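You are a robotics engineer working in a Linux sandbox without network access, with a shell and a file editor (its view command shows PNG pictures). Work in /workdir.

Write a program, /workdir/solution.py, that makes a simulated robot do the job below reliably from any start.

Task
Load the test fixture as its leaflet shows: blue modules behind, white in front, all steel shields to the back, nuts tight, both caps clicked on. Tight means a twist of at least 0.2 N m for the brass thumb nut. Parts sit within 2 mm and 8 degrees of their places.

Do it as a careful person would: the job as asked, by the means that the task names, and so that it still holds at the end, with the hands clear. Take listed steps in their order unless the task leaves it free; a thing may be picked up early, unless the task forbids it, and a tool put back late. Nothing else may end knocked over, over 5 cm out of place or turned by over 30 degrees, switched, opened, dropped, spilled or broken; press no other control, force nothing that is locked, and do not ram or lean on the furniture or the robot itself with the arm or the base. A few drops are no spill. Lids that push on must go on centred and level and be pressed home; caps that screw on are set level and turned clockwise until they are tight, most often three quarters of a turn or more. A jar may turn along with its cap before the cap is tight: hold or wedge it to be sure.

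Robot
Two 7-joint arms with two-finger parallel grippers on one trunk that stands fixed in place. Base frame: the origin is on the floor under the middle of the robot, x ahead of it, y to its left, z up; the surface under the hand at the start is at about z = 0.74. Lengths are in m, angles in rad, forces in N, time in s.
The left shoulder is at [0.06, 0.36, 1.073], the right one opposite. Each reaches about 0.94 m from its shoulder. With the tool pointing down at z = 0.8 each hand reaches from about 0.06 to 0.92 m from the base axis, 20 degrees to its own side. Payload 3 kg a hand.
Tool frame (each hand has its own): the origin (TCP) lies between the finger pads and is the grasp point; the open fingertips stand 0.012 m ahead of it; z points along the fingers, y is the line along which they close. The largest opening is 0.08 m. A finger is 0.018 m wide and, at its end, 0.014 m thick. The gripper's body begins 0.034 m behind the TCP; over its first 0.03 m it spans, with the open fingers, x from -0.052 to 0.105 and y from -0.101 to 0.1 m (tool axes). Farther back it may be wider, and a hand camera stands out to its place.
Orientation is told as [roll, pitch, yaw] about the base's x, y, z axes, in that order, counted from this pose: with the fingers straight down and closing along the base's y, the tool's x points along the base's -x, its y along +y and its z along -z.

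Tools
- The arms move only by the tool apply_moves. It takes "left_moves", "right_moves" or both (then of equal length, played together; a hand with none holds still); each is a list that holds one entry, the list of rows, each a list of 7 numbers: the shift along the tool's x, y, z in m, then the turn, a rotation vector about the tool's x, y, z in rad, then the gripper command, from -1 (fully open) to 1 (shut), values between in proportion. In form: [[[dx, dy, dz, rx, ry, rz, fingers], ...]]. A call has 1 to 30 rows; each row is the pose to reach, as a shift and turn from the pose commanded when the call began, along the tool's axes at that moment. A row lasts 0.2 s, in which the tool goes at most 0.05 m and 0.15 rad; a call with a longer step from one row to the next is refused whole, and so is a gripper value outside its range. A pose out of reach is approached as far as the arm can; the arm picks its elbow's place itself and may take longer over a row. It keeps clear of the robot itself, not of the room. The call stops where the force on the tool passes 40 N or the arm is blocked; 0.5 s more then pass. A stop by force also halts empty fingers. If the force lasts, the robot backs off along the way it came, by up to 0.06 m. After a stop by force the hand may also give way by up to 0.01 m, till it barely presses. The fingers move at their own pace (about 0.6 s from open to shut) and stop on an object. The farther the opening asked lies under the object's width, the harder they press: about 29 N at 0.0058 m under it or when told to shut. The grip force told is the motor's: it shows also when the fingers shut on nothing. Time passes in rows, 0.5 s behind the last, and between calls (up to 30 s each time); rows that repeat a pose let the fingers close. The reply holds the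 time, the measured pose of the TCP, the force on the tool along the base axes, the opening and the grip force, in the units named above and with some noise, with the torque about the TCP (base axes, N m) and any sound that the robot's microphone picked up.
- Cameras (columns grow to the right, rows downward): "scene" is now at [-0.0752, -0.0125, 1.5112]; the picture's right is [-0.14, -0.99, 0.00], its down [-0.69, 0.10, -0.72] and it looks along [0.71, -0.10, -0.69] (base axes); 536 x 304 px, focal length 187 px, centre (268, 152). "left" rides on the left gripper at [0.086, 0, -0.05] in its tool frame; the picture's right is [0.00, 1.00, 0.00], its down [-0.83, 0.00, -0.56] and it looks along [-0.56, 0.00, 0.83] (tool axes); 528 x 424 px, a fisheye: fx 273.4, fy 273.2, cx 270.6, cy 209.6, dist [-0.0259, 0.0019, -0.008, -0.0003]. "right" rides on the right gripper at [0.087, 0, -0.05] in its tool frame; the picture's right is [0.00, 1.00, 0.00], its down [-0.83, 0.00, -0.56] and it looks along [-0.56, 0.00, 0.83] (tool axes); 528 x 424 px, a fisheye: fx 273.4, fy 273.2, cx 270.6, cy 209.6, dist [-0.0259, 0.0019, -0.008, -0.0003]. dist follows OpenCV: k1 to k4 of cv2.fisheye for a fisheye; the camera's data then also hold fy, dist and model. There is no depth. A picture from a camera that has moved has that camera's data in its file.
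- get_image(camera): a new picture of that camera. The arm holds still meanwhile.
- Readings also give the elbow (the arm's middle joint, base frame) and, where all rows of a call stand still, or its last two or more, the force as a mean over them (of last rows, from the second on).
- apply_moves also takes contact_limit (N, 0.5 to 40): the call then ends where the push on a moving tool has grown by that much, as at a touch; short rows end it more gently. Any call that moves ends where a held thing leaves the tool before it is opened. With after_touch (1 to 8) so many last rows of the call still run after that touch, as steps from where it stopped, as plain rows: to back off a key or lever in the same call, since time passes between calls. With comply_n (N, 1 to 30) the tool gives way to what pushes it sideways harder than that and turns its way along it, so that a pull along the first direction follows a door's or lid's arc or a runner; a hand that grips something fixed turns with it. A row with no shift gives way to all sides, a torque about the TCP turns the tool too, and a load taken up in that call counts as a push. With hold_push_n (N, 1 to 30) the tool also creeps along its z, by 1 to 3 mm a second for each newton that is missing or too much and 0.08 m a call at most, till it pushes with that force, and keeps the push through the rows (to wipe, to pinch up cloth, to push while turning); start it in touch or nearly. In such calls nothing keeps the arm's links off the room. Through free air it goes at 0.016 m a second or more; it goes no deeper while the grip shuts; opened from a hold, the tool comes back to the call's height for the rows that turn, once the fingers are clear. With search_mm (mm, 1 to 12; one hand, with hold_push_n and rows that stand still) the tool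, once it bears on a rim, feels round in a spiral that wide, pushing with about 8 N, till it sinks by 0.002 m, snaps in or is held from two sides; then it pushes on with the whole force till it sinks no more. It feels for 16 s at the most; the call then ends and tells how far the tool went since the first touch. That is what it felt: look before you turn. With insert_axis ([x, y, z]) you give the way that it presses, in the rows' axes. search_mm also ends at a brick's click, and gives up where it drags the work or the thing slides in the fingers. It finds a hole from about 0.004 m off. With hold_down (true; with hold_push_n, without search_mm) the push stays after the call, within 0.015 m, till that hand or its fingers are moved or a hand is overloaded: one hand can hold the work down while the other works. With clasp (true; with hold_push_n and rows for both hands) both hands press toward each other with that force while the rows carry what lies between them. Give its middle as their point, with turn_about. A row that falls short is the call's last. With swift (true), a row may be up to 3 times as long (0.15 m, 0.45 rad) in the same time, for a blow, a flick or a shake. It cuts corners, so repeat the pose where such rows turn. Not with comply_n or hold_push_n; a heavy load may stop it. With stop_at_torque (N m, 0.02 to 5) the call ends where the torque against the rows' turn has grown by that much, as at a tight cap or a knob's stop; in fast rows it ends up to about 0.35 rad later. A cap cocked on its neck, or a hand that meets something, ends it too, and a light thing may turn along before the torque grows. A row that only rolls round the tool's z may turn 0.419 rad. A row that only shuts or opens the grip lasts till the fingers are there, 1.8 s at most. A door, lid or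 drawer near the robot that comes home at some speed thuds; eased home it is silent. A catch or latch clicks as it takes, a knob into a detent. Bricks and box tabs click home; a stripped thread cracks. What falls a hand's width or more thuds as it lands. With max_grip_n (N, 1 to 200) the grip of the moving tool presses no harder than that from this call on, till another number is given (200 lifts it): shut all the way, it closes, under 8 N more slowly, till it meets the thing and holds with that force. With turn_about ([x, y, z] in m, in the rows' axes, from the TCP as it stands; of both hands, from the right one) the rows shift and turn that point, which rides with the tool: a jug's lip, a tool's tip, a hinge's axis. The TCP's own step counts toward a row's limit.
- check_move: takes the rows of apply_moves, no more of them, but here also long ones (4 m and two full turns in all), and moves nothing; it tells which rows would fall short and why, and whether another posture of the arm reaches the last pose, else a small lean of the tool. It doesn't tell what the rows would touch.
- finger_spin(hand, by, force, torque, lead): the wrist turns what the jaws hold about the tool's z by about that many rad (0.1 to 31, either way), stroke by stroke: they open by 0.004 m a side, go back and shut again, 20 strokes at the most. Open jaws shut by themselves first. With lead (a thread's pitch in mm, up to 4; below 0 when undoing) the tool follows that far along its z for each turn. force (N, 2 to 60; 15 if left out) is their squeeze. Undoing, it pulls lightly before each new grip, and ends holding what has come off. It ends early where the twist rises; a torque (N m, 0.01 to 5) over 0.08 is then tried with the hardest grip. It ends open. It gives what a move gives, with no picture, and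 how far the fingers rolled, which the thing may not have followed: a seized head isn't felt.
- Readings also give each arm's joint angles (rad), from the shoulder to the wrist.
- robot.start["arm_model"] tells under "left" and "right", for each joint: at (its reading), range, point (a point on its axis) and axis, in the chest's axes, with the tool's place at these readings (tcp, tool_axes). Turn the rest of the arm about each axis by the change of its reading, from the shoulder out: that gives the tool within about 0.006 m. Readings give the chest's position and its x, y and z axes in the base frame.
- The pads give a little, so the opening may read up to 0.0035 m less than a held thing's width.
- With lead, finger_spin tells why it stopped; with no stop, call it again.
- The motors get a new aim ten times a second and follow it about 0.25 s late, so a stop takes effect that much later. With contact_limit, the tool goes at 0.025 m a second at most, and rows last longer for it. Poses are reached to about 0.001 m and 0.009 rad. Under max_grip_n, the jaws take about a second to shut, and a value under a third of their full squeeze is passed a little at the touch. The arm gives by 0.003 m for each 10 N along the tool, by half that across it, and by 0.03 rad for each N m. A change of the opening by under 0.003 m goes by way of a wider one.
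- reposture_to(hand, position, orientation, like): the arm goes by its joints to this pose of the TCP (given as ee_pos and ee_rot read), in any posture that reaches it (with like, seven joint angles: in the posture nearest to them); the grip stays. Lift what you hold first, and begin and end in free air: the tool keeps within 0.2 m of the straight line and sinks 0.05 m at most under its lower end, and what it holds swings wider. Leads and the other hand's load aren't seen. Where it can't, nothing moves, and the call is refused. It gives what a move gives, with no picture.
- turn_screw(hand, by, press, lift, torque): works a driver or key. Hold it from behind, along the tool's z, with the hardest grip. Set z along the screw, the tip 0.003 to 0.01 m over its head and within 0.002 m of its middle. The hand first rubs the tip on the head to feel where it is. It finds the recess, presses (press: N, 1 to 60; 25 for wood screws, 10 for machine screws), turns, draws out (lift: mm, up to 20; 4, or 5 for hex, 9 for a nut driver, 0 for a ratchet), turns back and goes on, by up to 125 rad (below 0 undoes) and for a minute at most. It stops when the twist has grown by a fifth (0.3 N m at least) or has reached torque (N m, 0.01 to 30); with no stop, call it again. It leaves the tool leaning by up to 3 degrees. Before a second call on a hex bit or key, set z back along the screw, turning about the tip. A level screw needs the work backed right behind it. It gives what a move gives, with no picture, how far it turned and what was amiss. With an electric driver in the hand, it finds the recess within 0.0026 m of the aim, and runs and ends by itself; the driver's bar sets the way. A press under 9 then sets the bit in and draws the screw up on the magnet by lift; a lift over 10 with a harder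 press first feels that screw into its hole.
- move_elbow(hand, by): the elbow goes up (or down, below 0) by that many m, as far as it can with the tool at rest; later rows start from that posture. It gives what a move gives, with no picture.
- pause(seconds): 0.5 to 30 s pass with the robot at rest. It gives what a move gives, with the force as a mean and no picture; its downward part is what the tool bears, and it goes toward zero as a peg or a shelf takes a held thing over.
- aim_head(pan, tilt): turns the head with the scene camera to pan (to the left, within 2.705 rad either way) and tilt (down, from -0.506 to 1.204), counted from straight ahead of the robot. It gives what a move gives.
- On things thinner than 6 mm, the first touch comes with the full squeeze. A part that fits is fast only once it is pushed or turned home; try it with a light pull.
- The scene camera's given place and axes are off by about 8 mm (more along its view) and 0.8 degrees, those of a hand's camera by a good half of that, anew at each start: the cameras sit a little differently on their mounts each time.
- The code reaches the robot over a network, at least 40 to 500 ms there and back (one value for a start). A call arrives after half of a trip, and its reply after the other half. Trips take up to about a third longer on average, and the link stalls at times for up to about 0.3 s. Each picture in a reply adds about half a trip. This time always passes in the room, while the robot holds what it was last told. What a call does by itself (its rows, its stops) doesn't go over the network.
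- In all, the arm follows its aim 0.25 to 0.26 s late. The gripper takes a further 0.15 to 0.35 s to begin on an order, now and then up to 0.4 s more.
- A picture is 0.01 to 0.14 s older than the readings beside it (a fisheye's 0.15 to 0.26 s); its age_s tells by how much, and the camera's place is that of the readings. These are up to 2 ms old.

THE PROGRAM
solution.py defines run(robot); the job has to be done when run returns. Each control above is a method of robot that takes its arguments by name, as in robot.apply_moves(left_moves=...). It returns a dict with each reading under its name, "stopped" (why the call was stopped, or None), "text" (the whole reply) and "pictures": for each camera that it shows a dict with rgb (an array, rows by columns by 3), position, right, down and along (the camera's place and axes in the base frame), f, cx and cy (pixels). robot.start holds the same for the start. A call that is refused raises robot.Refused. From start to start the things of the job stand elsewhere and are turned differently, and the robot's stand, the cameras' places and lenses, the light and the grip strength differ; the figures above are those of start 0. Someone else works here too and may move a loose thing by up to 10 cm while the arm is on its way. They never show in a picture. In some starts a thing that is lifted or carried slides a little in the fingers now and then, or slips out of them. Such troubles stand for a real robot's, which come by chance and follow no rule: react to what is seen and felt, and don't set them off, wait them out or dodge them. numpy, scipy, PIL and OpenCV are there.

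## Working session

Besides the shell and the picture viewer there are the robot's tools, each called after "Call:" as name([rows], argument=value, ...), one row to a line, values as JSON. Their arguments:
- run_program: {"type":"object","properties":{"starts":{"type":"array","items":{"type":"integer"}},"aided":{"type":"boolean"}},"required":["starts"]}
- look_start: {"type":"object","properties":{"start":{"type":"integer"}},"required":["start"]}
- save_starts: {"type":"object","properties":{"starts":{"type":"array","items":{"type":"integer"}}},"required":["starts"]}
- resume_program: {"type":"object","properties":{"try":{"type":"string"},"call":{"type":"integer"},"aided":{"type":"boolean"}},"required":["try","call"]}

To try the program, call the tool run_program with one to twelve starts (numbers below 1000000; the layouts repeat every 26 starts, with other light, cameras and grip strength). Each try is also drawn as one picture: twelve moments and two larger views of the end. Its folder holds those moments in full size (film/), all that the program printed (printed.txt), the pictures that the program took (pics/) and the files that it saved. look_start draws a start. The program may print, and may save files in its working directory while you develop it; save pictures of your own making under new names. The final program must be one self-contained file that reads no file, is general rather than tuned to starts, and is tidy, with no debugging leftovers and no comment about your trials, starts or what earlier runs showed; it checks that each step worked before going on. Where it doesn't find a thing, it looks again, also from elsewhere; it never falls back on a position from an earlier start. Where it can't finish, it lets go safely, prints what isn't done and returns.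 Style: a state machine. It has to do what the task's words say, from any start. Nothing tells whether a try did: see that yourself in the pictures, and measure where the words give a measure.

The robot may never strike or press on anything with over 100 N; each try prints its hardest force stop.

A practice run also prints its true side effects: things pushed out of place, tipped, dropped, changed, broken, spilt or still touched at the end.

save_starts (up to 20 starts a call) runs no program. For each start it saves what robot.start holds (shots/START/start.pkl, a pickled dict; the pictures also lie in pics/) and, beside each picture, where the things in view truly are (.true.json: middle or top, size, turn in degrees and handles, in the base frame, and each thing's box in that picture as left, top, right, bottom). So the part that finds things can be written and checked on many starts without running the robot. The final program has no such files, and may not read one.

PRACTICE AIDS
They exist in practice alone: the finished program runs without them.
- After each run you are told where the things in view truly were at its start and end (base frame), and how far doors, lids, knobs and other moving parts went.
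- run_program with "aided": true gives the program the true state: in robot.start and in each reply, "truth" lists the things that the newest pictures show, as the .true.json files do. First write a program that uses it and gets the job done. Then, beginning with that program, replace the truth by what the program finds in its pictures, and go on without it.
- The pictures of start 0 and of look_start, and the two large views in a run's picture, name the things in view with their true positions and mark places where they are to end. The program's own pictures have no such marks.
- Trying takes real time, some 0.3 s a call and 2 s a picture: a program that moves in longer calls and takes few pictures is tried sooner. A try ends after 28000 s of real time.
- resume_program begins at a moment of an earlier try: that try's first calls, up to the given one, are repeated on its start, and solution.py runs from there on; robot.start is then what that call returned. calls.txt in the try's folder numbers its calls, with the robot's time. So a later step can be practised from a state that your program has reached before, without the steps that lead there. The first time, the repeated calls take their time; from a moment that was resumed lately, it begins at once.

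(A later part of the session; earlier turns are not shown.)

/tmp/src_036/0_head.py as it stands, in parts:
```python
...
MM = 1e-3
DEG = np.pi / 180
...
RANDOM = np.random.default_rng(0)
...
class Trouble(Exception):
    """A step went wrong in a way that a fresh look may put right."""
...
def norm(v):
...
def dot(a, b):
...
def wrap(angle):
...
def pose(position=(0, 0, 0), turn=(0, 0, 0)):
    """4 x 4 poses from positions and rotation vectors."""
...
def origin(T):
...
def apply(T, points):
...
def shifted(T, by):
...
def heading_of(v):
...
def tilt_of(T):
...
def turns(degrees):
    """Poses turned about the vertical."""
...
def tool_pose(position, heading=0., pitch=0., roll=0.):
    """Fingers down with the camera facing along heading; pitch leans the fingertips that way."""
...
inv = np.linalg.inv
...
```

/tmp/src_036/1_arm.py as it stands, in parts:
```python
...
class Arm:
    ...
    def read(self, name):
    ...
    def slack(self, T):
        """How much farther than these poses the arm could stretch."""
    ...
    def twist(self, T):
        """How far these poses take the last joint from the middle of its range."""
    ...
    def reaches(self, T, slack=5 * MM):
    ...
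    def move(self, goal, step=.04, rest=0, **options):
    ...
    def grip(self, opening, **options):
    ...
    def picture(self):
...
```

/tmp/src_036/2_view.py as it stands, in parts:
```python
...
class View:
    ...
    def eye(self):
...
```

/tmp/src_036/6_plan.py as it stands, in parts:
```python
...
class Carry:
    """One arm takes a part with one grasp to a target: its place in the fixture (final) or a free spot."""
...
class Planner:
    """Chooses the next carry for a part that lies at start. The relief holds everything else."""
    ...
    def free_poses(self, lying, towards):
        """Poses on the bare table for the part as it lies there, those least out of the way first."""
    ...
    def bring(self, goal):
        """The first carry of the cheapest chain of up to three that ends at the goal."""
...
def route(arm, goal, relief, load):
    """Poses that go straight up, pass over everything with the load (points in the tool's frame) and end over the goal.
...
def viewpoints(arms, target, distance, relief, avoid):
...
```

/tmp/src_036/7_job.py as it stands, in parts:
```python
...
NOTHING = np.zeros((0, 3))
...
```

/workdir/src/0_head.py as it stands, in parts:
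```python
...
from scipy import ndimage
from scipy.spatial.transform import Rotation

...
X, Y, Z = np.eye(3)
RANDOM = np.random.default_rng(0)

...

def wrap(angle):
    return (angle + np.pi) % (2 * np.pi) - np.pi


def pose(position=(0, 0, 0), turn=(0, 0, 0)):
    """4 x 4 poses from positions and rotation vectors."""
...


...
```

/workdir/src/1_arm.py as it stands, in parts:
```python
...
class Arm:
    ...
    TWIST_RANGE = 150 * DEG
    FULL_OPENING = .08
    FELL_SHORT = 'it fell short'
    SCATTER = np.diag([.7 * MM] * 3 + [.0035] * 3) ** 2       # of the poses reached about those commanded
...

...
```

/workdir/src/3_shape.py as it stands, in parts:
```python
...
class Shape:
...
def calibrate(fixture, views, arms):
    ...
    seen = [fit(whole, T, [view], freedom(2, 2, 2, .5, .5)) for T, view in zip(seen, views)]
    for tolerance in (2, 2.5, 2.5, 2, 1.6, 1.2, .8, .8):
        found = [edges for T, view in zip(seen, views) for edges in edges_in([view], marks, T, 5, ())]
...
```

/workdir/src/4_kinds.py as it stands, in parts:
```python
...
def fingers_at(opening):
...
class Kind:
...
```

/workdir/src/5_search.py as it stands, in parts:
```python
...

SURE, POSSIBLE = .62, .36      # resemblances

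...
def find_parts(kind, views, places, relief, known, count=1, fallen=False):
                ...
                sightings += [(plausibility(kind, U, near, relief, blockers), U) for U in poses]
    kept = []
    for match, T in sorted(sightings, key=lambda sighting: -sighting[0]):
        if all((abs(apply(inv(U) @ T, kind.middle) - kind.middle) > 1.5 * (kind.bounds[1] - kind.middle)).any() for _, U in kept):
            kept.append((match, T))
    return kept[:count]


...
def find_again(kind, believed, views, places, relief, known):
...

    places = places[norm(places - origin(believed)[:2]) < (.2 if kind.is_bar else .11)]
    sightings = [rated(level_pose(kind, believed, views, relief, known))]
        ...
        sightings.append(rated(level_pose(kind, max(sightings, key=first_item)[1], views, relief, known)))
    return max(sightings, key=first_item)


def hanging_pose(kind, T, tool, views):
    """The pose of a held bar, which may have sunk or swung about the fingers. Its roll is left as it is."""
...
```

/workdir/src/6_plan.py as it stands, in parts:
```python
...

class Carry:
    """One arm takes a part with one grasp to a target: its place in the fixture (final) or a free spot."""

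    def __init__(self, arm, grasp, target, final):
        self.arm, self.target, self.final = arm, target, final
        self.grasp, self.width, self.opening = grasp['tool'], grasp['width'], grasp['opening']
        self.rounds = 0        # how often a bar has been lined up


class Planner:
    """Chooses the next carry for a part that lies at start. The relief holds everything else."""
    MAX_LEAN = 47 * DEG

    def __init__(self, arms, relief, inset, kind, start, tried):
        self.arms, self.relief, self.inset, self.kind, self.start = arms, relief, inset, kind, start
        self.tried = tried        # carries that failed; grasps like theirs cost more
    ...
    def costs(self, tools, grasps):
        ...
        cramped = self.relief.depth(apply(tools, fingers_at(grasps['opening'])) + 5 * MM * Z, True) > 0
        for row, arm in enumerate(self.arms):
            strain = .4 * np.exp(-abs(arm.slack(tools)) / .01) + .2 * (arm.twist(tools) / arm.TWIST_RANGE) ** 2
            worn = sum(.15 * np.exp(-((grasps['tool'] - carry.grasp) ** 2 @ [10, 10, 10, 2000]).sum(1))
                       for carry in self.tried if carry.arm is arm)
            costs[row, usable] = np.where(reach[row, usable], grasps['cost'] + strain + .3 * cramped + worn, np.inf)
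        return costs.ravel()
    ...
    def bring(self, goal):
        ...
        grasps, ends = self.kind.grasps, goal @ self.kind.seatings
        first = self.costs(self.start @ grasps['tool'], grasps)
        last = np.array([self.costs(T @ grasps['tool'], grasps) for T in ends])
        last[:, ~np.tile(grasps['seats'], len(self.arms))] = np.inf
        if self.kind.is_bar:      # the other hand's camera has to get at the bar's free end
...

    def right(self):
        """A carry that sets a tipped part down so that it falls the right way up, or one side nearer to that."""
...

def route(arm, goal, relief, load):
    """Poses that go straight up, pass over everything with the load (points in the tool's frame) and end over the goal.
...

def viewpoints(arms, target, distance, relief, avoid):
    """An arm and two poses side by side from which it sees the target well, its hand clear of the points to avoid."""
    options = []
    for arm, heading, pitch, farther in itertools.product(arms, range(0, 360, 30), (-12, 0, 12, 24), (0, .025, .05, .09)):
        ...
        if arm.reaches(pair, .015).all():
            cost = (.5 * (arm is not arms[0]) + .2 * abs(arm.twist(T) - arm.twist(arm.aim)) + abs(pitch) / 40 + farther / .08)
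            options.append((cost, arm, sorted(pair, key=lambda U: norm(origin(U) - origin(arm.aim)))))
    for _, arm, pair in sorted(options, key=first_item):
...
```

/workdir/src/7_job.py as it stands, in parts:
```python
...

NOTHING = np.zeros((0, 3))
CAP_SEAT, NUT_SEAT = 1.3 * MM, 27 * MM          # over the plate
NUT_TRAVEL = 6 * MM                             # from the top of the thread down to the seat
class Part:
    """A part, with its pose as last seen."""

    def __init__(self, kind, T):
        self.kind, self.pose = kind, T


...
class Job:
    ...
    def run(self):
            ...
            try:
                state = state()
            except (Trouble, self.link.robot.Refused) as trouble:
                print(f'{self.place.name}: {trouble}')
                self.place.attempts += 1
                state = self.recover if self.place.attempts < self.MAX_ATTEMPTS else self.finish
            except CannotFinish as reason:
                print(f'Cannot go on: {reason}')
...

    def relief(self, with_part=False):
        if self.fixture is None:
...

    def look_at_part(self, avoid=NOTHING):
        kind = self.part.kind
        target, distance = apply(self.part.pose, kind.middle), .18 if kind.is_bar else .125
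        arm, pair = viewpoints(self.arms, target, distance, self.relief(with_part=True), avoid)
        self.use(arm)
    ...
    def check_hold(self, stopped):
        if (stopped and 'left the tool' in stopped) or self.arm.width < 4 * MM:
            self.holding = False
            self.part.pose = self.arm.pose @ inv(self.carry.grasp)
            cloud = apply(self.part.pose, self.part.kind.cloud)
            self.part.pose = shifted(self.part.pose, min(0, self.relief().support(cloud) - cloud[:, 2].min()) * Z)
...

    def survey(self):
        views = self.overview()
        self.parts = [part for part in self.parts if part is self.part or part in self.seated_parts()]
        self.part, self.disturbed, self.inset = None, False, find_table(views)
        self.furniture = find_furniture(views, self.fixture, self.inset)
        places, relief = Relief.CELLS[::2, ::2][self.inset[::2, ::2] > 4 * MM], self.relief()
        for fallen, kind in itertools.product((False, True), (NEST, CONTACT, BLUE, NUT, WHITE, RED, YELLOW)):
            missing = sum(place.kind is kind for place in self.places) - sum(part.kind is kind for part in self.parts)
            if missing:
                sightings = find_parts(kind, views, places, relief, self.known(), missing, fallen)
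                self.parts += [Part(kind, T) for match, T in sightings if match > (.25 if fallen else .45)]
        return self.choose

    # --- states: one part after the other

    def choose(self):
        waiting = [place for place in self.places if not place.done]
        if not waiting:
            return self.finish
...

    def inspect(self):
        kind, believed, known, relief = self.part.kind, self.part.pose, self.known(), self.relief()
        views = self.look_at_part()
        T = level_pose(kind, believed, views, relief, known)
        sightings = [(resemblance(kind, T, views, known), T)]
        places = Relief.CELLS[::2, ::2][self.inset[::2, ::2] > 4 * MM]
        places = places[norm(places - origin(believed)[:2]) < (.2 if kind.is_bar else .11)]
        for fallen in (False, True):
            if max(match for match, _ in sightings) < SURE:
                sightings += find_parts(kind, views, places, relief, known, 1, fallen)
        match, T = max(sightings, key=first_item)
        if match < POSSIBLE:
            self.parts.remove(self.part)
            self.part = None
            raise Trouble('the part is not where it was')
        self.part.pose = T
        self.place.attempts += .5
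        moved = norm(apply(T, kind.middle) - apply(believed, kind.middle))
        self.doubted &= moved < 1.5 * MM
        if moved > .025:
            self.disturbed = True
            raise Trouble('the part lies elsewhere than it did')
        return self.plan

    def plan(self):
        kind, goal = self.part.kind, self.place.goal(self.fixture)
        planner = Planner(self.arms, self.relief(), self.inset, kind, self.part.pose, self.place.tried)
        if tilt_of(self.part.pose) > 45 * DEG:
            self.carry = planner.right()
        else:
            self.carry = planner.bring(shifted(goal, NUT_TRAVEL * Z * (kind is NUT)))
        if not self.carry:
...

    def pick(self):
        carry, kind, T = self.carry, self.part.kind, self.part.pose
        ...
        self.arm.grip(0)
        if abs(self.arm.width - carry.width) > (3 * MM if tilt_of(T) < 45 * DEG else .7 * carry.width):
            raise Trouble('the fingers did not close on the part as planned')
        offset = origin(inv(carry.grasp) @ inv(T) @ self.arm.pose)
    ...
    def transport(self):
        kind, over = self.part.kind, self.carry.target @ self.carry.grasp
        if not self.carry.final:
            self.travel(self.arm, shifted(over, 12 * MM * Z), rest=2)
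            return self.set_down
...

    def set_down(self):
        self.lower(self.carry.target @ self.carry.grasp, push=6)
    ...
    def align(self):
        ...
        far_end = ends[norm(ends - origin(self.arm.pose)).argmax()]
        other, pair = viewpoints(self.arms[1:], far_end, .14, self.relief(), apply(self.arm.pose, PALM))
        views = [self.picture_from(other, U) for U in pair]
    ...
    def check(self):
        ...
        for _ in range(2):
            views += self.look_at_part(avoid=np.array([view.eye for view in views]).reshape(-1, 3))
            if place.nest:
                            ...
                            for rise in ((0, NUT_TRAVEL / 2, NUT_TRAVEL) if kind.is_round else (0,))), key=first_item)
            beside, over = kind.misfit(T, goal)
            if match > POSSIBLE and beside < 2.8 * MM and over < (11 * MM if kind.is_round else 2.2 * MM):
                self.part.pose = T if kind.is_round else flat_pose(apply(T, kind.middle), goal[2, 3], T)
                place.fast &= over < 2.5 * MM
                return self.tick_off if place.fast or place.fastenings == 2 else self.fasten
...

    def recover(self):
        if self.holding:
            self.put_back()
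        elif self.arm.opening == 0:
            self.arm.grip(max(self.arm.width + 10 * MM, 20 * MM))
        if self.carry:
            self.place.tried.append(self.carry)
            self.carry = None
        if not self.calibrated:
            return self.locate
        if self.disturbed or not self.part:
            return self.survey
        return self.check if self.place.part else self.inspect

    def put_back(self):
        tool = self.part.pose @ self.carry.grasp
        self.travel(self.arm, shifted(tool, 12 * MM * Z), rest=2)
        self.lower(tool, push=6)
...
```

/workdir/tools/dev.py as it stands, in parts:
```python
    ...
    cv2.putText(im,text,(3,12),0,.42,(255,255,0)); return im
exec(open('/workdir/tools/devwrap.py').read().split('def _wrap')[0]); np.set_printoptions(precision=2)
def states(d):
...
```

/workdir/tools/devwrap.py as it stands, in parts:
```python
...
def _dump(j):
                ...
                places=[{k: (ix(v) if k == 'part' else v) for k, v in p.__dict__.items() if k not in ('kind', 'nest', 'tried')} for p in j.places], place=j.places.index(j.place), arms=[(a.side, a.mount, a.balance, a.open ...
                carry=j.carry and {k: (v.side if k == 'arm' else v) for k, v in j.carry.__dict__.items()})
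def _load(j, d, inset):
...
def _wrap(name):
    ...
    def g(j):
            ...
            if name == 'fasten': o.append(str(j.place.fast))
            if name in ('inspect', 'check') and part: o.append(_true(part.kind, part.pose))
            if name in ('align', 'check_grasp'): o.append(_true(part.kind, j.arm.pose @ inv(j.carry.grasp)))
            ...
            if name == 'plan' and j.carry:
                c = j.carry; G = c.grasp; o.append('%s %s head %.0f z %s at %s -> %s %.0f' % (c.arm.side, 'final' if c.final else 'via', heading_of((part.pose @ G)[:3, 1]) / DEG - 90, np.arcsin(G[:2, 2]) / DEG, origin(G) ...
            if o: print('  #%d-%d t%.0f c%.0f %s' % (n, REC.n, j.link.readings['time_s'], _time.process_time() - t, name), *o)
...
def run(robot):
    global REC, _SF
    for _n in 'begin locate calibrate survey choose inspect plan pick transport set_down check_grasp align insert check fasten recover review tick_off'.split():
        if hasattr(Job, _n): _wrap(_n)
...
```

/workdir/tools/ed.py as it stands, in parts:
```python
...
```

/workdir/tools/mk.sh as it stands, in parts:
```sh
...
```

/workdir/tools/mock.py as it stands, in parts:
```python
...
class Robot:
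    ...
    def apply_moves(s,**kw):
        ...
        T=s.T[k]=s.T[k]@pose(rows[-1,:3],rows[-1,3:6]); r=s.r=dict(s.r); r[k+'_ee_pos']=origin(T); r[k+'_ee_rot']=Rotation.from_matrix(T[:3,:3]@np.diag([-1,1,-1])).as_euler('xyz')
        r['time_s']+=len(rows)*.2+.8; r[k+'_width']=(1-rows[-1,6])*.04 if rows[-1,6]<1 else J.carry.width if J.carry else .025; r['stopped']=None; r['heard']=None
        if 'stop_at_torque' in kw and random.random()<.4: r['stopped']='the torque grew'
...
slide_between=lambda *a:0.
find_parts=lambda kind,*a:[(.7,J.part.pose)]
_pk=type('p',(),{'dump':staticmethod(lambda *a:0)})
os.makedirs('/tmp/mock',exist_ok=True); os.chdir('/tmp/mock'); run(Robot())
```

```bash
cd /workdir && cat > /tmp/e3.py <<'EOF'
exec(open('/workdir/tools/ed.py').read())
sub('3',"(2, 2.5, 2.5, 2, 1.6, 1.2, .8, .8)","(2, 2.5, 2.5, 2.5, 2, 2, 1.6, 1.2, .8, .8)")
between('0','def wrap(','def pose(','')
between('6','class Carry:','class Planner:','''class Carry:
    """One arm takes a part with one grasp to a target: its place (final), a free spot or the other hand (onward)."""

    def __init__(self, arm, grasp, target, final=False, onward=None):
        self.arm, self.target, self.final, self.onward = arm, target, final, onward
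        self.grasp, self.width, self.opening = grasp['tool'], grasp['width'], grasp['opening']
        self.rounds = 0        # how often a bar has been lined up

    def similarity(self, grasps):
        """From 0 to 1, how much some grasps are like this carry's."""
        crosswise = dot(grasps[:, :3, 1], self.grasp[:3, 1]) ** 8 * (norm(origin(grasps - self.grasp)) < .015)
        return (crosswise + np.exp(-((grasps - self.grasp) ** 2 @ [10, 10, 10, 2000]).sum(1))) / 2


''')
sub('6','''        for row, arm in enumerate(self.arms):
            strain''','''        worn = .3 * sum(carry.similarity(grasps['tool']) for carry in self.tried)
        for row, arm in enumerate(self.arms):
            strain''')
between('6','            worn = sum(.15','            costs[row, usable]','')
sub('6','''        first = self.costs(self.start @ grasps['tool'], grasps)
        last = np.array''','''        first = self.costs(self.start @ grasps['tool'], grasps)
        first += np.tile(60 * grasps['tool'][:, 1, 3] * self.start[2, 1], len(self.arms))      # the low end may hang on a stud
        last = np.array''')
between('6','    def right(self):','def route(','''    def holds(self, headings, offsets):
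        """The ways to take the part across its outline as it lies, cheapest first: each a cost, an arm and a grasp.

        The headings count from the axis about which it rolls, the offsets (mm) from its middle.
        """
        body, grasps = apply(self.start, self.kind.shape.edges[:, 0]), []
        foot = np.r_[apply(self.start, self.kind.middle)[:2], self.relief.support(body)]
        for heading, offset in itertools.product(headings, offsets):
            frame = pose(foot, (heading_of(self.start[:3, :3] @ self.kind.rolls_about) + heading * DEG) * Z)
            section = apply(inv(frame), body) / MM
            section = section[abs(section[:, 0] - offset) < 9]
            if len(section):
                (_, side, base), (_, width, height) = section.min(0), np.ptp(section, axis=0)
                for floor, cost in ((max(2, height / 2 - 9), 0), (max(4.4, height / 2 - 3), .6)):
                    across = grasps_at(offset, side + width / 2, max(base, 0) + floor, [0], width,
                                       cost=cost + width / 20 + abs(offset) / (max(offsets) + 1))
                    grasps += [(inv(self.start) @ frame @ T, *rest) for T, *rest in across]
        grasps = np.array(grasps, GRASP)
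        costs = self.costs(self.start @ grasps['tool'], grasps)
        return [(costs[index], self.arms[index // len(grasps)], grasps[index % len(grasps)])
                for index in np.argsort(costs) if np.isfinite(costs[index])]

    def lay_down(self, options):
        """The first carry to a free spot that can be made, given options of an arm, a grasp and how the part is to lie."""
        for arm, grasp, lying in options[:40]:
            targets = self.free_poses(lying, arm.shoulder + .6 * X)[:900]
            costs = self.costs(targets @ grasp['tool'], np.repeat(grasp, len(targets)))
            costs = costs.reshape(len(self.arms), -1)[self.arms.index(arm)] + np.arange(len(targets)) / 1000
            if np.isfinite(costs).any():
                return Carry(arm, grasp, targets[costs.argmin()])
        return None

    def grounded(self, T, grasp):
        """The part turned like T, over the origin and as low over the level 0 as it and the hand can be."""
        hand = apply(T @ grasp['tool'], np.r_[fingers_at(grasp['opening']), PALM]) - 3 * MM * Z
        return shifted(T, -np.r_[apply(T, self.kind.middle)[:2], np.r_[apply(T, self.kind.corners), hand][:, 2].min()])

    def clear(self):
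        """A carry that just gets the part out of a tight spot."""
        holds = self.holds((0, 180), range(-76, 77, 19)) if self.kind.is_bar else self.holds(range(0, 360, 15), (-7, 0, 7))
        return self.lay_down([(arm, grasp, self.grounded(self.start, grasp)) for _, arm, grasp in holds])

    def right(self):
        """A carry that sets a small tipped part down so that it falls the right way up, or one side nearer to that."""
        options = []
        holds = self.holds(range(90, 450, 30 if self.kind.is_round and tilt_of(self.start) > 150 * DEG else 180), [0])
        for (cost, arm, grasp), pitch in itertools.product(holds, range(-45, 31, 15)):
            lying = self.grounded(tool_pose(0 * Z, 0., pitch * DEG) @ inv(grasp['tool']), grasp)
            drop = apply(lying, self.kind.corners)[:, 2].min()
            options.append((cost + RANDOM.uniform(0, .2) + tilt_of(lying) / (10 * DEG) + drop / .025, arm, grasp, lying))
        return self.lay_down([option[1:] for option in sorted(options, key=first_item)])

    def turn_over(self):
        """A carry that holds a tipped bar out with its top towards the other hand, which is to lay it down upright."""
        deep = np.array([grasp for y in (-76, -38, 38, 76)
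                         for grasp in grasps_at(0, y, -2, (90, 270), 2 * self.kind.bounds[1, 0] / MM, 20, abs(y) / 200)], GRASP)
        deep = deep[np.argsort(deep['cost'])]
        for (_, giver, given), heading in itertools.product(self.holds((0, 180), (-76, -38, 38, 76)), (-90, 90)):
            taker = self.arms[giver is self.arms[0]]
            meeting = pose([.62, 0, self.relief.table + .19], -taker.sign * 90 * DEG * X) @ turns(heading)
            if giver.reaches(meeting @ given['tool'], .03):
                hand = KDTree(apply(given['tool'], np.r_[fingers_at(given['opening']), PALM]))
                room = hand.query(apply(deep['tool'], np.r_[fingers_at(deep['opening'][0]), PALM]))[0].min(1)
                usable = deep[taker.reaches(meeting @ deep['tool'], .03) & (room > .05)]
                onward = self.lay_down([(taker, grasp, self.grounded(np.eye(4), grasp)) for grasp in usable])
                if onward:
                    return Carry(giver, given, meeting, onward=onward)
        return None

    def next_carry(self, goal):
        if tilt_of(self.start) < 45 * DEG:
            return self.bring(goal) or self.clear()
        return (self.turn_over() if self.kind.is_bar else self.right()) or self.clear()


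''')
sub('0','from scipy.spatial.transform','from scipy.spatial import KDTree\nfrom scipy.spatial.transform')
# --- search
sub('5','''    kept = []
    for match, T in sorted(sightings, key=lambda sighting: -sighting[0]):
        if all((abs(apply(inv(U) @ T, kind.middle) - kind.middle) > 1.5 * (kind.bounds[1] - kind.middle)).any() for _, U in kept):
            kept.append((match, T))
    return kept[:count]
''','''    return distinct(kind, sightings, places)[:count]


def distinct(kind, sightings, places):
    """The sightings that lie at the places and apart from better ones, the best first."""
    kept, apart = [], 1.5 * (kind.bounds[1] - kind.middle)
    for match, T in sorted(sightings, key=first_item, reverse=True):
        middle = apply(T, kind.middle)
        if (norm(places[:, :2] - middle[:2]) < 6 * MM).any():
            if all((abs(apply(inv(U), middle) - kind.middle) > apart).any() for _, U in kept):
                kept.append((match, T))
    return kept
''')
sub('5','''    return max(sightings, key=first_item)


def hanging''','''    return (distinct(kind, sightings, places) + [(0., believed)])[0]


def hanging''')
# --- job
sub('7','''    """A part, with its pose as last seen."""

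    def __init__(self, kind, T):
        self.kind, self.pose = kind, T
''','''    """A part, with its pose as last seen and how plausible that was."""

    def __init__(self, kind, T, match=0.):
        self.kind, self.pose, self.match = kind, T, match
''')
sub('7','''    def relief(self, with_part=False):''','''    def table_places(self):
        return Relief.CELLS[::2, ::2][self.inset[::2, ::2] > 4 * MM]

    def sits(self, T):
        """Whether the part in question would sit in its place, lying so. Nuts and caps may still be loose."""
        beside, over = self.part.kind.misfit(T, self.place.goal(self.fixture))
        return beside < 2.8 * MM and over < (11 * MM if self.part.kind.is_round else 2.2 * MM)

    def relief(self, with_part=False):''')
sub('7','''    def look_at_part(self, avoid=NOTHING):
        kind = self.part.kind
''','''    def look_at_part(self, earlier):
        """Two pictures of the part, if possible from another side than the earlier ones."""
        kind = self.part.kind
''')
sub('7',"self.relief(with_part=True), avoid)","self.relief(with_part=True), earlier)")
sub('7',"self.relief(), apply(self.arm.pose, PALM))","self.relief(), [], apply(self.arm.pose, PALM))")
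sub('7',"self.look_at_part(avoid=np.array([view.eye for view in views]).reshape(-1, 3))","self.look_at_part(views)")
sub('7','NOTHING = np.zeros((0, 3))\n','')
sub('0','RANDOM = ','NOTHING = np.zeros((0, 3))\nRANDOM = ')
sub('6','''def viewpoints(arms, target, distance, relief, avoid):
    """An arm and two poses side by side from which it sees the target well, its hand clear of the points to avoid."""
''','''def viewpoints(arms, target, distance, relief, earlier, avoid=NOTHING):
    """An arm and two poses side by side from which it sees the target well and unlike the earlier views do."""
''')
sub('6','''            cost = (.5 * (arm is not arms[0]) + .2 * abs(arm.twist(T) - arm.twist(arm.aim)) + abs(pitch) / 40 + farther / .08)
''','''            cost = .5 * (arm is not arms[0]) + .2 * abs(arm.twist(T) - arm.twist(arm.aim)) + abs(pitch) / 40 + farther / .08
            cost += sum(max(0, T[:3, 1] @ view.tool[:3, 1] + .3) for view in earlier)
''')
sub('7','''            self.holding = False
            self.part.pose = self.arm.pose @ inv(self.carry.grasp)
            cloud''','''            self.holding, self.disturbed = False, True
            self.part.pose = self.arm.pose @ inv(self.carry.grasp)
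            cloud''')
between('7','    def survey(self):','    # --- states: one part after','''    def survey(self):
        """Finds all loose parts. One that a close look has left in doubt has to compete with the other sightings."""
        views = self.overview()
        doubtful = [self.part] if self.part and self.part.match < SURE and not self.place.part else []
        self.parts = [part for part in self.parts if part in [self.part] + self.seated_parts() and part not in doubtful]
        self.part, self.disturbed, self.inset = None, False, find_table(views)
        self.furniture = find_furniture(views, self.fixture, self.inset)
        places, relief = self.table_places(), self.relief()
        for fallen, kind in itertools.product((False, True), (NEST, CONTACT, BLUE, NUT, WHITE, RED, YELLOW)):
            missing = sum(place.kind is kind for place in self.places) - sum(part.kind is kind for part in self.parts)
            if missing:
                sightings = find_parts(kind, views, places, relief, self.known(), missing, fallen)
                sightings += [(part.match, part.pose) for part in doubtful if fallen and part.kind is kind]
                self.parts += [Part(kind, T, match) for match, T in distinct(kind, sightings, places)[:missing]
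                               if match > (FAINT if fallen else LIKELY)]
        return self.choose

''')
sub('5',"SURE, POSSIBLE = .62, .36 ","SURE, LIKELY, POSSIBLE, FAINT = .62, .45, .36, .25 ")
between('7','    def inspect(self):','    def pick(self):','''    def inspect(self):
        """Looks closely how the part lies; unless it plainly stands upright where it should, from several sides."""
        part, views = self.part, []
        middles = [apply(part.pose, part.kind.middle)]
        self.place.attempts += .5
        for _ in range(3):
            views = views[-2:] + self.look_at_part(views)
            part.match, T = find_again(part.kind, part.pose, views, self.table_places(), self.relief(), self.known())
            part.pose = T if part.match > FAINT else part.pose
            middles.append(apply(part.pose, part.kind.middle))
            if norm(middles[-1] - middles[-2]) < .025 and (len(views) > 2 or (part.match > SURE and tilt_of(T) < 1e-4)):
                break
        if part.match < POSSIBLE:
            self.part = None
            raise Trouble('the part is not where it was')
        moved = norm(middles[-1] - middles[0])
        self.doubted &= moved < 1.5 * MM
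        if self.disturbed and self.sits(part.pose):
            self.place.part, self.place.fast = part, not part.kind.is_round
        return self.survey if self.disturbed or moved > .025 else self.plan

    def plan(self):
        kind, goal = self.part.kind, self.place.goal(self.fixture)
        planner = Planner(self.arms, self.relief(), self.inset, kind, self.part.pose, self.place.tried)
        self.carry = planner.next_carry(shifted(goal, NUT_TRAVEL * Z * (kind is NUT)))
        if not self.carry:
            self.place.attempts, self.disturbed = self.place.attempts + 3, True
            raise Trouble('no hand can take the part where it lies')
        return self.pick

''')
sub('7','''        if abs(self.arm.width - carry.width) > (3 * MM if tilt_of(T) < 45 * DEG else .7 * carry.width):
''','''        if not (carry.width - 3 * MM if carry.final else Arm.EMPTY) < self.arm.width < carry.width + 3 * MM:
''')
sub('7',"self.arm.width < 4 * MM:","self.arm.width < Arm.EMPTY:")
sub('1',"    FULL_OPENING = .08\n","    FULL_OPENING, EMPTY = .08, 4 * MM\n")
sub('7','''        if not self.carry.final:
            self.travel(self.arm, shifted(over, 12''','''        if self.carry.onward:
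            self.travel(self.arm, over)
            return self.hand_over
        if not self.carry.final:
            self.travel(self.arm, shifted(over, 12''')
sub('7','''    def set_down(self):''','''    def hand_over(self):
        """The other hand takes the bar from its top side. Whichever hand doesn't have it then goes home."""
        (giver, taker), onward, back = self.arms, self.carry.onward, pose(-.06 * Z)
        taker.opening = onward.opening
        self.travel(taker, self.carry.target @ onward.grasp @ back)
        T = free_pose(self.part.kind, giver.pose @ inv(self.carry.grasp), [giver.picture(), taker.picture()], ())
        hindered = taker.move(T @ onward.grasp @ back) or taker.move(T @ onward.grasp, step=.005, rest=1, contact_limit=5)
        if not hindered:
            taker.grip(0)
        if abs(taker.width - onward.width) < 4 * MM:
            self.arms.reverse()
            self.carry, self.part.pose = onward, onward.target
        free = self.arms[1]
        free.grip(free.width + 20 * MM)
        free.move(free.aim @ back, step=.015, rest=1)
        self.send_home(free)
        if free is taker:
            raise Trouble('the other hand did not get hold of the bar')
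        return self.transport

    def set_down(self):''')
sub('7','''            beside, over = kind.misfit(T, goal)
            if match > POSSIBLE and beside < 2.8 * MM and over < (11 * MM if kind.is_round else 2.2 * MM):
''','''            if match > POSSIBLE and self.sits(T):
''')
sub('7',"place.fast &= over < 2.5 * MM","place.fast &= kind.misfit(T, goal)[1] < 2.5 * MM")
between('7','    def recover(self):','    def put_back','''    def recover(self):
        if self.holding:
            self.send_home(self.arms[1])
            self.put_back()
        elif self.arm.opening == 0:
            self.arm.grip(max(self.arm.width + 10 * MM, 20 * MM))
        if self.carry:
            self.place.tried.append(self.carry)
            self.carry = None
            self.disturbed |= len(self.place.tried) % 3 == 0
        if not self.calibrated:
            return self.locate
        if not self.part:
            return self.survey
        return self.check if self.place.part else self.inspect

''')
sub('7','''                self.place.attempts += 1
                state = self.recover if self.place.attempts < self.MAX_ATTEMPTS else self.finish
''','''                self.place.attempts += 1
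                state = self.recover
''')
sub('7','''            try:
                state = state()
''','''            try:
                state = state() if self.place.attempts < self.MAX_ATTEMPTS else self.finish()
''')
p='/workdir/tools/devwrap.py'
sub(p,"transport set_down","transport hand_over set_down")
sub(p,"if name in ('inspect', 'check') and part: o.append(_true(part.kind, part.pose))","""if name == 'inspect': o.append('match=%.2f looks %d' % (part.match, L['_'] + 1))
            if name == 'check' and 'T' in L: o.append('beside=%.2f over=%.2f' % tuple(np.array(part.kind.misfit(L['T'], L['goal'])) * 1e3))
            if name == 'hand_over' and 'T' in L: o.append(_true(part.kind, L['T']))
            if name in ('inspect', 'check') and part: o.append(_true(part.kind, part.pose))""")
sub(p,"for k, v in j.carry.__dict__.items()})","for k, v in j.carry.__dict__.items() if k != 'onward'})")
sub(p,"'final' if c.final else 'via'","'final' if c.final else 'over' if c.onward else 'via'")
EOF
python3 /tmp/e3.py && sh tools/mk.sh && cat > /tmp/t.py <<'EOF'
exec(open('/workdir/tools/dev.py').read())
np.set_printoptions(precision=0)
def show(c,T):
    if not c: return 'None'
    G=c.grasp; return '%s %s w%.0f at %s z %s -> %s tilt %.0f slack %.0f tw %.0f'%(c.arm.side,'final' if c.final else 'via',c.width*1e3,origin(G)*1e3,(T@G)[:3,2]*100,origin(c.target)*1e3,tilt_of(c.target)/DEG,c.arm.slack(c.target@G)*1e3,c.arm.twist(c.target@G)/DEG)+(' THEN tw %.0f '%(c.onward.arm.twist(c.target@c.onward.grasp)/DEG)+show(c.onward,c.target) if c.onward else '')
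for d in sys.argv[1:]:
    d,*only=d.split(':'); R=Run(d)
    for n,j,V in R.steps('inspect'):
        if str(n) not in only or not V: continue
        k=j.part.kind; m,T=find_again(k,j.part.pose,V,j.table_places(),j.relief(),j.known()); t=time.time()
        c=Planner(j.arms,j.relief(),j.inset,k,T,[]).next_carry(j.place.goal(j.fixture))
        print(d[9:],n,k.name,'%.2f t%.0f %.0fs'%(m,tilt_of(T)/DEG,time.time()-t),show(c,T),flush=True)
EOF
(python3 /tmp/t.py 033_start52:99 033_start59:141:175 036_start124:98 > /tmp/i1.txt 2>&1 & python3 /tmp/t.py 033_start62:181 033_start66:153:238 033_start57:168 033_start56:173 036_start116:111:900 > /tmp/i2.txt 2>&1; wait); cat /tmp/i1.txt /tmp/i2.txt
```

```text
52 99 nest bar 0.69 t178 1s right via w34 at [ 0. 38. -3.] z [   0.    0. -100.] -> [620.   0. 930.] tilt 90 slack 235 tw 28 THEN tw -28 left via w34 at [  0. -38.  10.] z [   0. -100.   -0.] -> [644.  56. 745.] tilt 0 slack 120 tw 15
59 141 nest bar 0.57 t90 0s left via w11 at [-6. 38.  6.] z [ 16. -48. -87.] -> [620.   0. 930.] tilt 90 slack 161 tw -6 THEN tw 28 right via w34 at [  0. -76.  13.] z [-50.  87.   0.] -> [ 644. -182.  745.] tilt 0 slack 109 tw -10
59 175 nest bar 0.60 t90 0s right via w11 at [ -3. -38.   6.] z [   0.    0. -100.] -> [620.   0. 930.] tilt 90 slack 103 tw -104 THEN tw -28 left via w34 at [ 0. 76. 10.] z [   0. -100.   -0.] -> [ 644. -148.  745.] tilt 0 slack 71 tw 9
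124 98 nest bar 0.75 t6 0s left final w24 at [  0. 122.  22.] z [   3.   -9. -100.] -> [778. -51. 754.] tilt 0 slack 43 tw -68
62 181 blue module 0.70 t0 2s right via w29 at [ 0. -0. 16.] z [ 34.   1. -94.] -> [ 780. -250.  740.] tilt 0 slack 121 tw 16
66 153 blue module 0.85 t3 0s right final w14 at [ 0.  0. 16.] z [ 43.   6. -90.] -> [849. -51. 762.] tilt 0 slack 20 tw 75
66 238 blue module 0.44 t121 0s left via w29 at [  4. -12.  -4.] z [ 23. -12. -97.] -> [711. 155. 750.] tilt 91 slack 45 tw 13
57 168 blue module 0.64 t0 0s right final w14 at [ 0.  0. 16.] z [ 37. -21. -91.] -> [849. -52. 762.] tilt 0 slack 20 tw -105
56 173 blue module 0.61 t180 0s left via w26 at [ -0.  -0. -10.] z [  1. -50. -87.] -> [678. 155. 755.] tilt 105 slack 70 tw 12
116 111 nest bar 0.81 t5 0s right final w24 at [   0. -122.   22.] z [  8.   9. -99.] -> [776. -51. 754.] tilt 0 slack 76 tw 61
116 900 thumb nut 0.52 t171 1s left via w25 at [ 0.  1. -0.] z [ 12. -48. -87.] -> [712. 185. 757.] tilt 96 slack 60 tw 15
```

```bash
cd /workdir && cat > /tmp/e4.py <<'EOF'
exec(open('/workdir/tools/ed.py').read())
between('5','    places = places[norm(places - origin(believed)','def hanging_pose','''    def best():
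        return (distinct(kind, sightings, places) + [(0., believed)])[0]

    places = places[norm(places - origin(believed)[:2]) < (.2 if kind.is_bar else .11)]
    sightings = [rated(level_pose(kind, believed, views, relief, known))]
    if best()[0] < SURE:
        sightings += find_parts(kind, views, places, relief, known)
    for _ in range(2):
        if best()[0] < SURE:
            fallen = find_parts(kind, views, places, relief, known, 2, fallen=True)
            sightings += fallen + [rated(free_pose(kind, T, views, known)) for _, T in fallen + [(0., believed)]]
            sightings += [rated(free_pose(kind, T, views, known)) for T in best()[1] @ kind.mistakes]
            sightings.append(rated(level_pose(kind, best()[1], views, relief, known)))
    return best()


''')
p='/workdir/tools/mock.py'
sub(p,"r['stopped']=None; r['heard']=None","r['stopped']=None; r['heard']=None; r[k+'_wrist_torque']=[0,0,.4]")
sub(p,"find_parts=lambda kind,*a:[(.7,J.part.pose)]","find_again=lambda kind,T,*a:(.7 if random.random()>P else .5,T)\nJob.survey=lambda j:(setattr(j,'disturbed',False),j.choose)[1]")
sub(p,"staticmethod(lambda *a:0)","staticmethod(lambda *a:0),'dumps':staticmethod(lambda *a:b'')")
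EOF
python3 /tmp/e4.py && sh tools/mk.sh && time python3 tools/mock.py && tail -4 /tmp/mock/log.txt | cut -c1-200 && python3 tools/mock.py .15; grep -v '^  ' /tmp/mock/log.txt | sed 's/.*: //' | sort | uniq -c | sort -rn | grep -v ' done$' | head; tail -3 /tmp/mock/log.txt | cut -c1-200
```

```text
  #804-808 t1575 c1 check match=0.90 beside=0.00 over=0.00 at [ 732.5 -105.7  766.3] yaw 0.0 tilt 0.0
right yellow cap done
Not done: left red cap, right yellow cap.
cpu 68 calls 810
      5 the fingers met something on the way down
      3 the part seems to have been moved
      1 left red cap, right yellow cap.
      1 cpu 89 calls 908
right yellow cap done
Not done: left red cap, right yellow cap.
cpu 89 calls 908
real	1m7.759s
user	1m7.219s
sys	0m0.604s
```

```bash
cd /workdir && sh tools/mk.sh && cat tools/drops.py >> solution.py && echo "NODROP = []" >> solution.py && python3 -c "import solution" && tail -3 solution.py
```

```text
    DROP = sig not in NODROP; RND = np.random.default_rng(int(abs(sum(robot.start['pictures']['scene']['position'])) * 1e5))
    _run2(robot)
NODROP = []
```

Call:
run_program(starts=[52,59,62,67,68,69], aided=true)

```text
start 52: the program ran to its end; ended at 2104 s after 793 calls; force stops 0; side effects: none; picture: runs/037_start52/film.png
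truly, at the start (base frame, m): nest bar middle [0.898, -0.29, 0.749], turned -91.0 degrees; contact bar middle [0.727, -0.381, 0.746], turned -93.0 degrees; blue sensor module middle [0.861, 0.316, 0.748], turned -99.0 degrees; blue sensor module middle [0.854, 0.275, 0.748], turned -99.0 degrees; blue sensor module middle [0.847, 0.235, 0.748], turned -99.0 degrees; blue sensor module middle [0.84, 0.194, 0.748], turned -99.0 degrees; blue sensor module middle [0.834, 0.154, 0.748], turned -99.0 degrees; nest bar middle [0.81, -0.394, 0.749], turned -100.0 degrees; contact bar middle [0.638, -0.344, 0.746], turned -96.0 degrees; white sensor module middle [0.809, 0.324, 0.748], turned 81.0 degrees; white sensor module middle [0.803, 0.284, 0.748], turned 81.0 degrees; white sensor module middle [0.796, 0.243, 0.748], turned 81.0 degrees; white sensor module middle [0.789, 0.203, 0.748], turned 81.0 degrees; white sensor module middle [0.782, 0.162, 0.748], turned 81.0 degrees; brass thumb nut middle [0.618, 0.29, 0.747], turned -90.0 degrees; brass thumb nut middle [0.592, 0.151, 0.747], turned -123.0 degrees
truly, at the end (base frame, m): nest bar middle [0.849, -0.051, 0.763], turned -90.0 degrees; contact bar middle [0.74, -0.345, 0.746], turned -93.0 degrees; blue sensor module middle [0.861, 0.317, 0.748], turned -99.0 degrees; blue sensor module middle [0.849, -0.013, 0.766], turned -90.0 degrees; blue sensor module middle [0.848, 0.236, 0.748], turned -99.0 degrees; blue sensor module middle [0.841, 0.196, 0.748], turned -99.0 degrees; blue sensor module middle [0.849, -0.051, 0.766], turned -91.0 degrees; nest bar middle [0.777, -0.051, 0.763], turned 90.0 degrees; contact bar middle [0.849, -0.051, 0.777], turned -90.0 degrees; white sensor module middle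 [0.81, 0.326, 0.748], turned 81.0 degrees; white sensor module middle [0.697, 0.076, 0.747], turned 173.0 degrees; white sensor module middle [0.798, 0.248, 0.748], turned 80.0 degrees; white sensor module middle [0.778, -0.088, 0.766], turned -90.0 degrees; white sensor module middle [0.783, 0.226, 0.748], turned 108.0 degrees; brass thumb nut middle [0.618, 0.29, 0.747], turned -90.0 degrees; brass thumb nut middle [0.592, 0.151, 0.747], turned -123.0 degrees

start 59: the program ran to its end; ended at 1787 s after 622 calls; force stops 0; side effects: none; picture: runs/037_start59/film.png
truly, at the start (base frame, m): nest bar middle [0.934, -0.345, 0.749], turned -67.0 degrees; contact bar middle [0.729, -0.358, 0.746], turned -94.0 degrees; blue sensor module middle [0.829, 0.343, 0.748], turned -91.0 degrees; blue sensor module middle [0.828, 0.302, 0.748], turned -91.0 degrees; blue sensor module middle [0.827, 0.261, 0.748], turned -91.0 degrees; blue sensor module middle [0.826, 0.22, 0.748], turned -91.0 degrees; blue sensor module middle [0.825, 0.179, 0.748], turned -91.0 degrees; nest bar middle [0.787, -0.361, 0.749], turned -89.0 degrees; contact bar middle [0.673, -0.321, 0.746], turned -94.0 degrees; white sensor module middle [0.777, 0.344, 0.748], turned 89.0 degrees; white sensor module middle [0.776, 0.303, 0.748], turned 89.0 degrees; white sensor module middle [0.775, 0.262, 0.748], turned 89.0 degrees; white sensor module middle [0.774, 0.221, 0.748], turned 89.0 degrees; white sensor module middle [0.773, 0.18, 0.748], turned 89.0 degrees; brass thumb nut middle [0.633, 0.25, 0.747], turned -114.0 degrees; brass thumb nut middle [0.645, 0.298, 0.747], turned -80.0 degrees
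truly, at the end (base frame, m): nest bar middle [0.777, -0.05, 0.763], turned 90.0 degrees; contact bar middle [0.899, -0.083, 0.746], turned -89.0 degrees; blue sensor module middle [0.848, -0.012, 0.766], turned -90.0 degrees; blue sensor module middle [0.828, 0.302, 0.748], turned -91.0 degrees; blue sensor module middle [0.827, 0.261, 0.748], turned -91.0 degrees; blue sensor module middle [0.848, -0.05, 0.766], turned -90.0 degrees; blue sensor module middle [0.825, 0.179, 0.748], turned -91.0 degrees; nest bar middle [0.849, -0.051, 0.763], turned -90.0 degrees; contact bar middle [0.673, -0.321, 0.746], turned -94.0 degrees; white sensor module middle [0.777, 0.344, 0.748], turned 89.0 degrees; white sensor module middle [0.776, -0.089, 0.766], turned -90.0 degrees; white sensor module middle [0.775, 0.262, 0.748], turned 89.0 degrees; white sensor module middle [0.738, -0.065, 0.761], turned 43.0 degrees; white sensor module middle [0.773, 0.18, 0.748], turned 89.0 degrees; brass thumb nut middle [0.633, 0.25, 0.747], turned -114.0 degrees; brass thumb nut middle [0.645, 0.298, 0.747], turned -80.0 degrees

start 62: the program ran to its end; ended at 1477 s after 566 calls; force stops 0; side effects: none; picture: runs/037_start62/film.png
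truly, at the start (base frame, m): nest bar middle [0.936, -0.371, 0.749], turned -107.0 degrees; contact bar middle [0.729, -0.394, 0.746], turned -85.0 degrees; blue sensor module middle [0.844, 0.307, 0.748], turned -98.0 degrees; blue sensor module middle [0.839, 0.266, 0.748], turned -98.0 degrees; blue sensor module middle [0.833, 0.225, 0.748], turned -98.0 degrees; blue sensor module middle [0.828, 0.185, 0.748], turned -98.0 degrees; blue sensor module middle [0.822, 0.144, 0.748], turned -98.0 degrees; nest bar middle [0.819, -0.387, 0.749], turned -91.0 degrees; contact bar middle [0.627, -0.378, 0.746], turned -75.0 degrees; white sensor module middle [0.793, 0.313, 0.748], turned 82.0 degrees; white sensor module middle [0.787, 0.273, 0.748], turned 82.0 degrees; white sensor module middle [0.782, 0.232, 0.748], turned 82.0 degrees; white sensor module middle [0.776, 0.192, 0.748], turned 82.0 degrees; white sensor module middle [0.771, 0.151, 0.748], turned 82.0 degrees; brass thumb nut middle [0.688, 0.32, 0.747], turned -96.0 degrees; brass thumb nut middle [0.644, 0.143, 0.747], turned -84.0 degrees
truly, at the end (base frame, m): nest bar middle [0.778, -0.051, 0.763], turned -90.0 degrees; contact bar middle [0.729, -0.394, 0.746], turned -85.0 degrees; blue sensor module middle [0.849, -0.049, 0.766], turned -90.0 degrees; blue sensor module middle [0.828, 0.185, 0.748], turned -98.0 degrees; blue sensor module middle [0.849, -0.011, 0.766], turned -90.0 degrees; nest bar middle [0.849, -0.05, 0.763], turned -90.0 degrees; contact bar middle [0.627, -0.378, 0.746], turned -75.0 degrees; white sensor module middle [0.782, 0.232, 0.748], turned 82.0 degrees; white sensor module middle [0.693, 0.116, 0.744], turned 61.0 degrees; white sensor module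 middle [0.771, 0.151, 0.748], turned 82.0 degrees; brass thumb nut middle [0.644, 0.143, 0.747], turned -84.0 degrees; brass thumb nut middle [0.632, 0.088, 0.747], turned -126.0 degrees; brass thumb nut middle [0.701, 0.135, 0.747], turned -78.0 degrees; red coding cap middle [0.668, -0.197, 0.752], turned -77.0 degrees; yellow coding cap middle [0.635, -0.058, 0.752], turned -98.0 degrees; blue t-shirt middle [0.655, 0.754, 0.755], its own corners (two of the hem, then the upper outer ends) [[0.939, 0.835, 0.742], [0.948, 0.795, 0.755], [0.602, 0.93, 0.752], [0.598, 0.928, 0.741]], the middle of its top edge [0.499, 0.774, 0.752], 31% lying open

start 67: the program ran to its end; ended at 2116 s after 857 calls; force stops 0; side effects: none; picture: runs/037_start67/film.png
truly, at the start (base frame, m): nest bar middle [0.917, -0.367, 0.749], turned -107.0 degrees; contact bar middle [0.621, -0.332, 0.746], turned -78.0 degrees; blue sensor module middle [0.851, 0.325, 0.748], turned -100.0 degrees; blue sensor module middle [0.844, 0.284, 0.748], turned -100.0 degrees; blue sensor module middle [0.837, 0.244, 0.748], turned -100.0 degrees; blue sensor module middle [0.83, 0.204, 0.748], turned -100.0 degrees; blue sensor module middle [0.823, 0.163, 0.748], turned -100.0 degrees; nest bar middle [0.802, -0.39, 0.749], turned -86.0 degrees; contact bar middle [0.715, -0.345, 0.746], turned -99.0 degrees; white sensor module middle [0.799, 0.334, 0.748], turned 80.0 degrees; white sensor module middle [0.793, 0.293, 0.748], turned 80.0 degrees; white sensor module middle [0.786, 0.253, 0.748], turned 80.0 degrees; white sensor module middle [0.779, 0.212, 0.748], turned 80.0 degrees; white sensor module middle [0.772, 0.172, 0.748], turned 80.0 degrees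; brass thumb nut middle [0.651, 0.26, 0.747], turned -87.0 degrees; brass thumb nut middle [0.639, 0.192, 0.747], turned -83.0 degrees
truly, at the end (base frame, m): nest bar middle [0.777, -0.051, 0.763], turned -90.0 degrees; contact bar middle [0.621, -0.332, 0.746], turned -78.0 degrees; blue sensor module middle [0.851, 0.325, 0.748], turned -100.0 degrees; blue sensor module middle [0.843, 0.285, 0.748], turned -100.0 degrees; blue sensor module middle [0.85, -0.049, 0.766], turned -90.0 degrees; blue sensor module middle [0.829, 0.204, 0.748], turned -100.0 degrees; blue sensor module middle [0.849, -0.012, 0.766], turned -90.0 degrees; nest bar middle [0.849, -0.05, 0.763], turned -90.0 degrees; contact bar middle [0.85, -0.05, 0.777], turned 90.0 degrees; white sensor module middle [0.799, 0.334, 0.748], turned 80.0 degrees; white sensor module middle [0.792, 0.294, 0.748], turned 80.0 degrees; white sensor module middle [0.785, 0.254, 0.748], turned 83.0 degrees; white sensor module middle [0.776, -0.09, 0.766], turned -90.0 degrees; white sensor module middle [0.783, 0.175, 0.748], turned 90.0 degrees; brass thumb nut middle [0.793, 0.229, 0.756], turned -130.0 degrees; brass thumb nut middle [0.849, 0.071, 0.789], turned -45.0 degrees

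start 68: the program ran to its end; ended at 1978 s after 823 calls; force stops 0; side effects: none; picture: runs/037_start68/film.png
truly, at the start (base frame, m): nest bar middle [0.944, -0.362, 0.749], turned -87.0 degrees; contact bar middle [0.744, -0.365, 0.746], turned -80.0 degrees; blue sensor module middle [0.821, 0.336, 0.748], turned -72.0 degrees; blue sensor module middle [0.834, 0.297, 0.748], turned -72.0 degrees; blue sensor module middle [0.846, 0.258, 0.748], turned -72.0 degrees; blue sensor module middle [0.859, 0.219, 0.748], turned -72.0 degrees; blue sensor module middle [0.872, 0.18, 0.748], turned -72.0 degrees; nest bar middle [0.844, -0.373, 0.749], turned -101.0 degrees; contact bar middle [0.611, -0.28, 0.746], turned -84.0 degrees; white sensor module middle [0.772, 0.32, 0.748], turned 108.0 degrees; white sensor module middle [0.784, 0.281, 0.748], turned 108.0 degrees; white sensor module middle [0.797, 0.242, 0.748], turned 108.0 degrees; white sensor module middle [0.81, 0.203, 0.748], turned 108.0 degrees; white sensor module middle [0.822, 0.164, 0.748], turned 108.0 degrees; brass thumb nut middle [0.615, 0.227, 0.747], turned -55.0 degrees; brass thumb nut middle [0.701, 0.313, 0.747], turned -84.0 degrees
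truly, at the end (base frame, m): nest bar middle [0.848, -0.051, 0.763], turned 90.0 degrees; contact bar middle [0.771, -0.361, 0.746], turned -82.0 degrees; blue sensor module middle [0.825, 0.124, 0.752], turned -72.0 degrees; blue sensor module middle [0.834, 0.297, 0.748], turned -72.0 degrees; blue sensor module middle [0.848, -0.051, 0.766], turned -90.0 degrees; blue sensor module middle [0.848, -0.013, 0.766], turned -90.0 degrees; blue sensor module middle [0.872, 0.18, 0.748], turned -72.0 degrees; nest bar middle [0.777, -0.051, 0.763], turned -90.0 degrees; contact bar middle [0.85, -0.05, 0.777], turned -90.0 degrees; white sensor module middle [0.772, 0.32, 0.748], turned 108.0 degrees; white sensor module middle [0.778, -0.09, 0.766], turned -90.0 degrees; white sensor module middle [0.797, 0.242, 0.748], turned 108.0 degrees; white sensor module middle [0.81, 0.203, 0.748], turned 108.0 degrees; white sensor module middle [0.822, 0.164, 0.748], turned 108.0 degrees; brass thumb nut middle [0.615, 0.227, 0.747], turned -55.0 degrees; brass thumb nut middle [0.701, 0.313, 0.747], turned -84.0 degrees

start 69: the program ran to its end; ended at 1900 s after 807 calls; force stops 0; side effects: none; picture: runs/037_start69/film.png
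truly, at the start (base frame, m): nest bar middle [0.897, -0.41, 0.749], turned -89.0 degrees; contact bar middle [0.748, -0.348, 0.746], turned -94.0 degrees; blue sensor module middle [0.829, 0.305, 0.748], turned -82.0 degrees; blue sensor module middle [0.835, 0.265, 0.748], turned -82.0 degrees; blue sensor module middle [0.84, 0.224, 0.748], turned -82.0 degrees; blue sensor module middle [0.846, 0.183, 0.748], turned -82.0 degrees; blue sensor module middle [0.851, 0.143, 0.748], turned -82.0 degrees; nest bar middle [0.828, -0.384, 0.749], turned -87.0 degrees; contact bar middle [0.669, -0.359, 0.746], turned -97.0 degrees; white sensor module middle [0.778, 0.298, 0.748], turned 98.0 degrees; white sensor module middle [0.783, 0.258, 0.748], turned 98.0 degrees; white sensor module middle [0.789, 0.217, 0.748], turned 98.0 degrees; white sensor module middle [0.794, 0.176, 0.748], turned 98.0 degrees; white sensor module middle [0.8, 0.136, 0.748], turned 98.0 degrees; brass thumb nut middle [0.608, 0.251, 0.747], turned -118.0 degrees; brass thumb nut middle [0.7, 0.278, 0.747], turned -117.0 degrees
truly, at the end (base frame, m): nest bar middle [0.778, -0.051, 0.763], turned -90.0 degrees; contact bar middle [0.797, -0.241, 0.756], turned -97.0 degrees; blue sensor module middle [0.835, 0.305, 0.748], turned -83.0 degrees; blue sensor module middle [0.849, -0.013, 0.766], turned -90.0 degrees; blue sensor module middle [0.849, -0.052, 0.766], turned -90.0 degrees; blue sensor module middle [0.85, 0.183, 0.748], turned -82.0 degrees; blue sensor module middle [0.854, 0.142, 0.748], turned -82.0 degrees; nest bar middle [0.849, -0.051, 0.763], turned -90.0 degrees; contact bar middle [0.85, -0.051, 0.777], turned -90.0 degrees; white sensor module middle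 [0.802, 0.238, 0.751], turned 79.0 degrees; white sensor module middle [0.778, -0.089, 0.766], turned -90.0 degrees; white sensor module middle [0.794, 0.214, 0.748], turned 100.0 degrees; white sensor module middle [0.799, 0.176, 0.748], turned 97.0 degrees; white sensor module middle [0.803, 0.135, 0.748], turned 97.0 degrees; brass thumb nut middle [0.608, 0.251, 0.747], turned -118.0 degrees; brass thumb nut middle [0.849, 0.071, 0.789], turned -123.0 degrees
```

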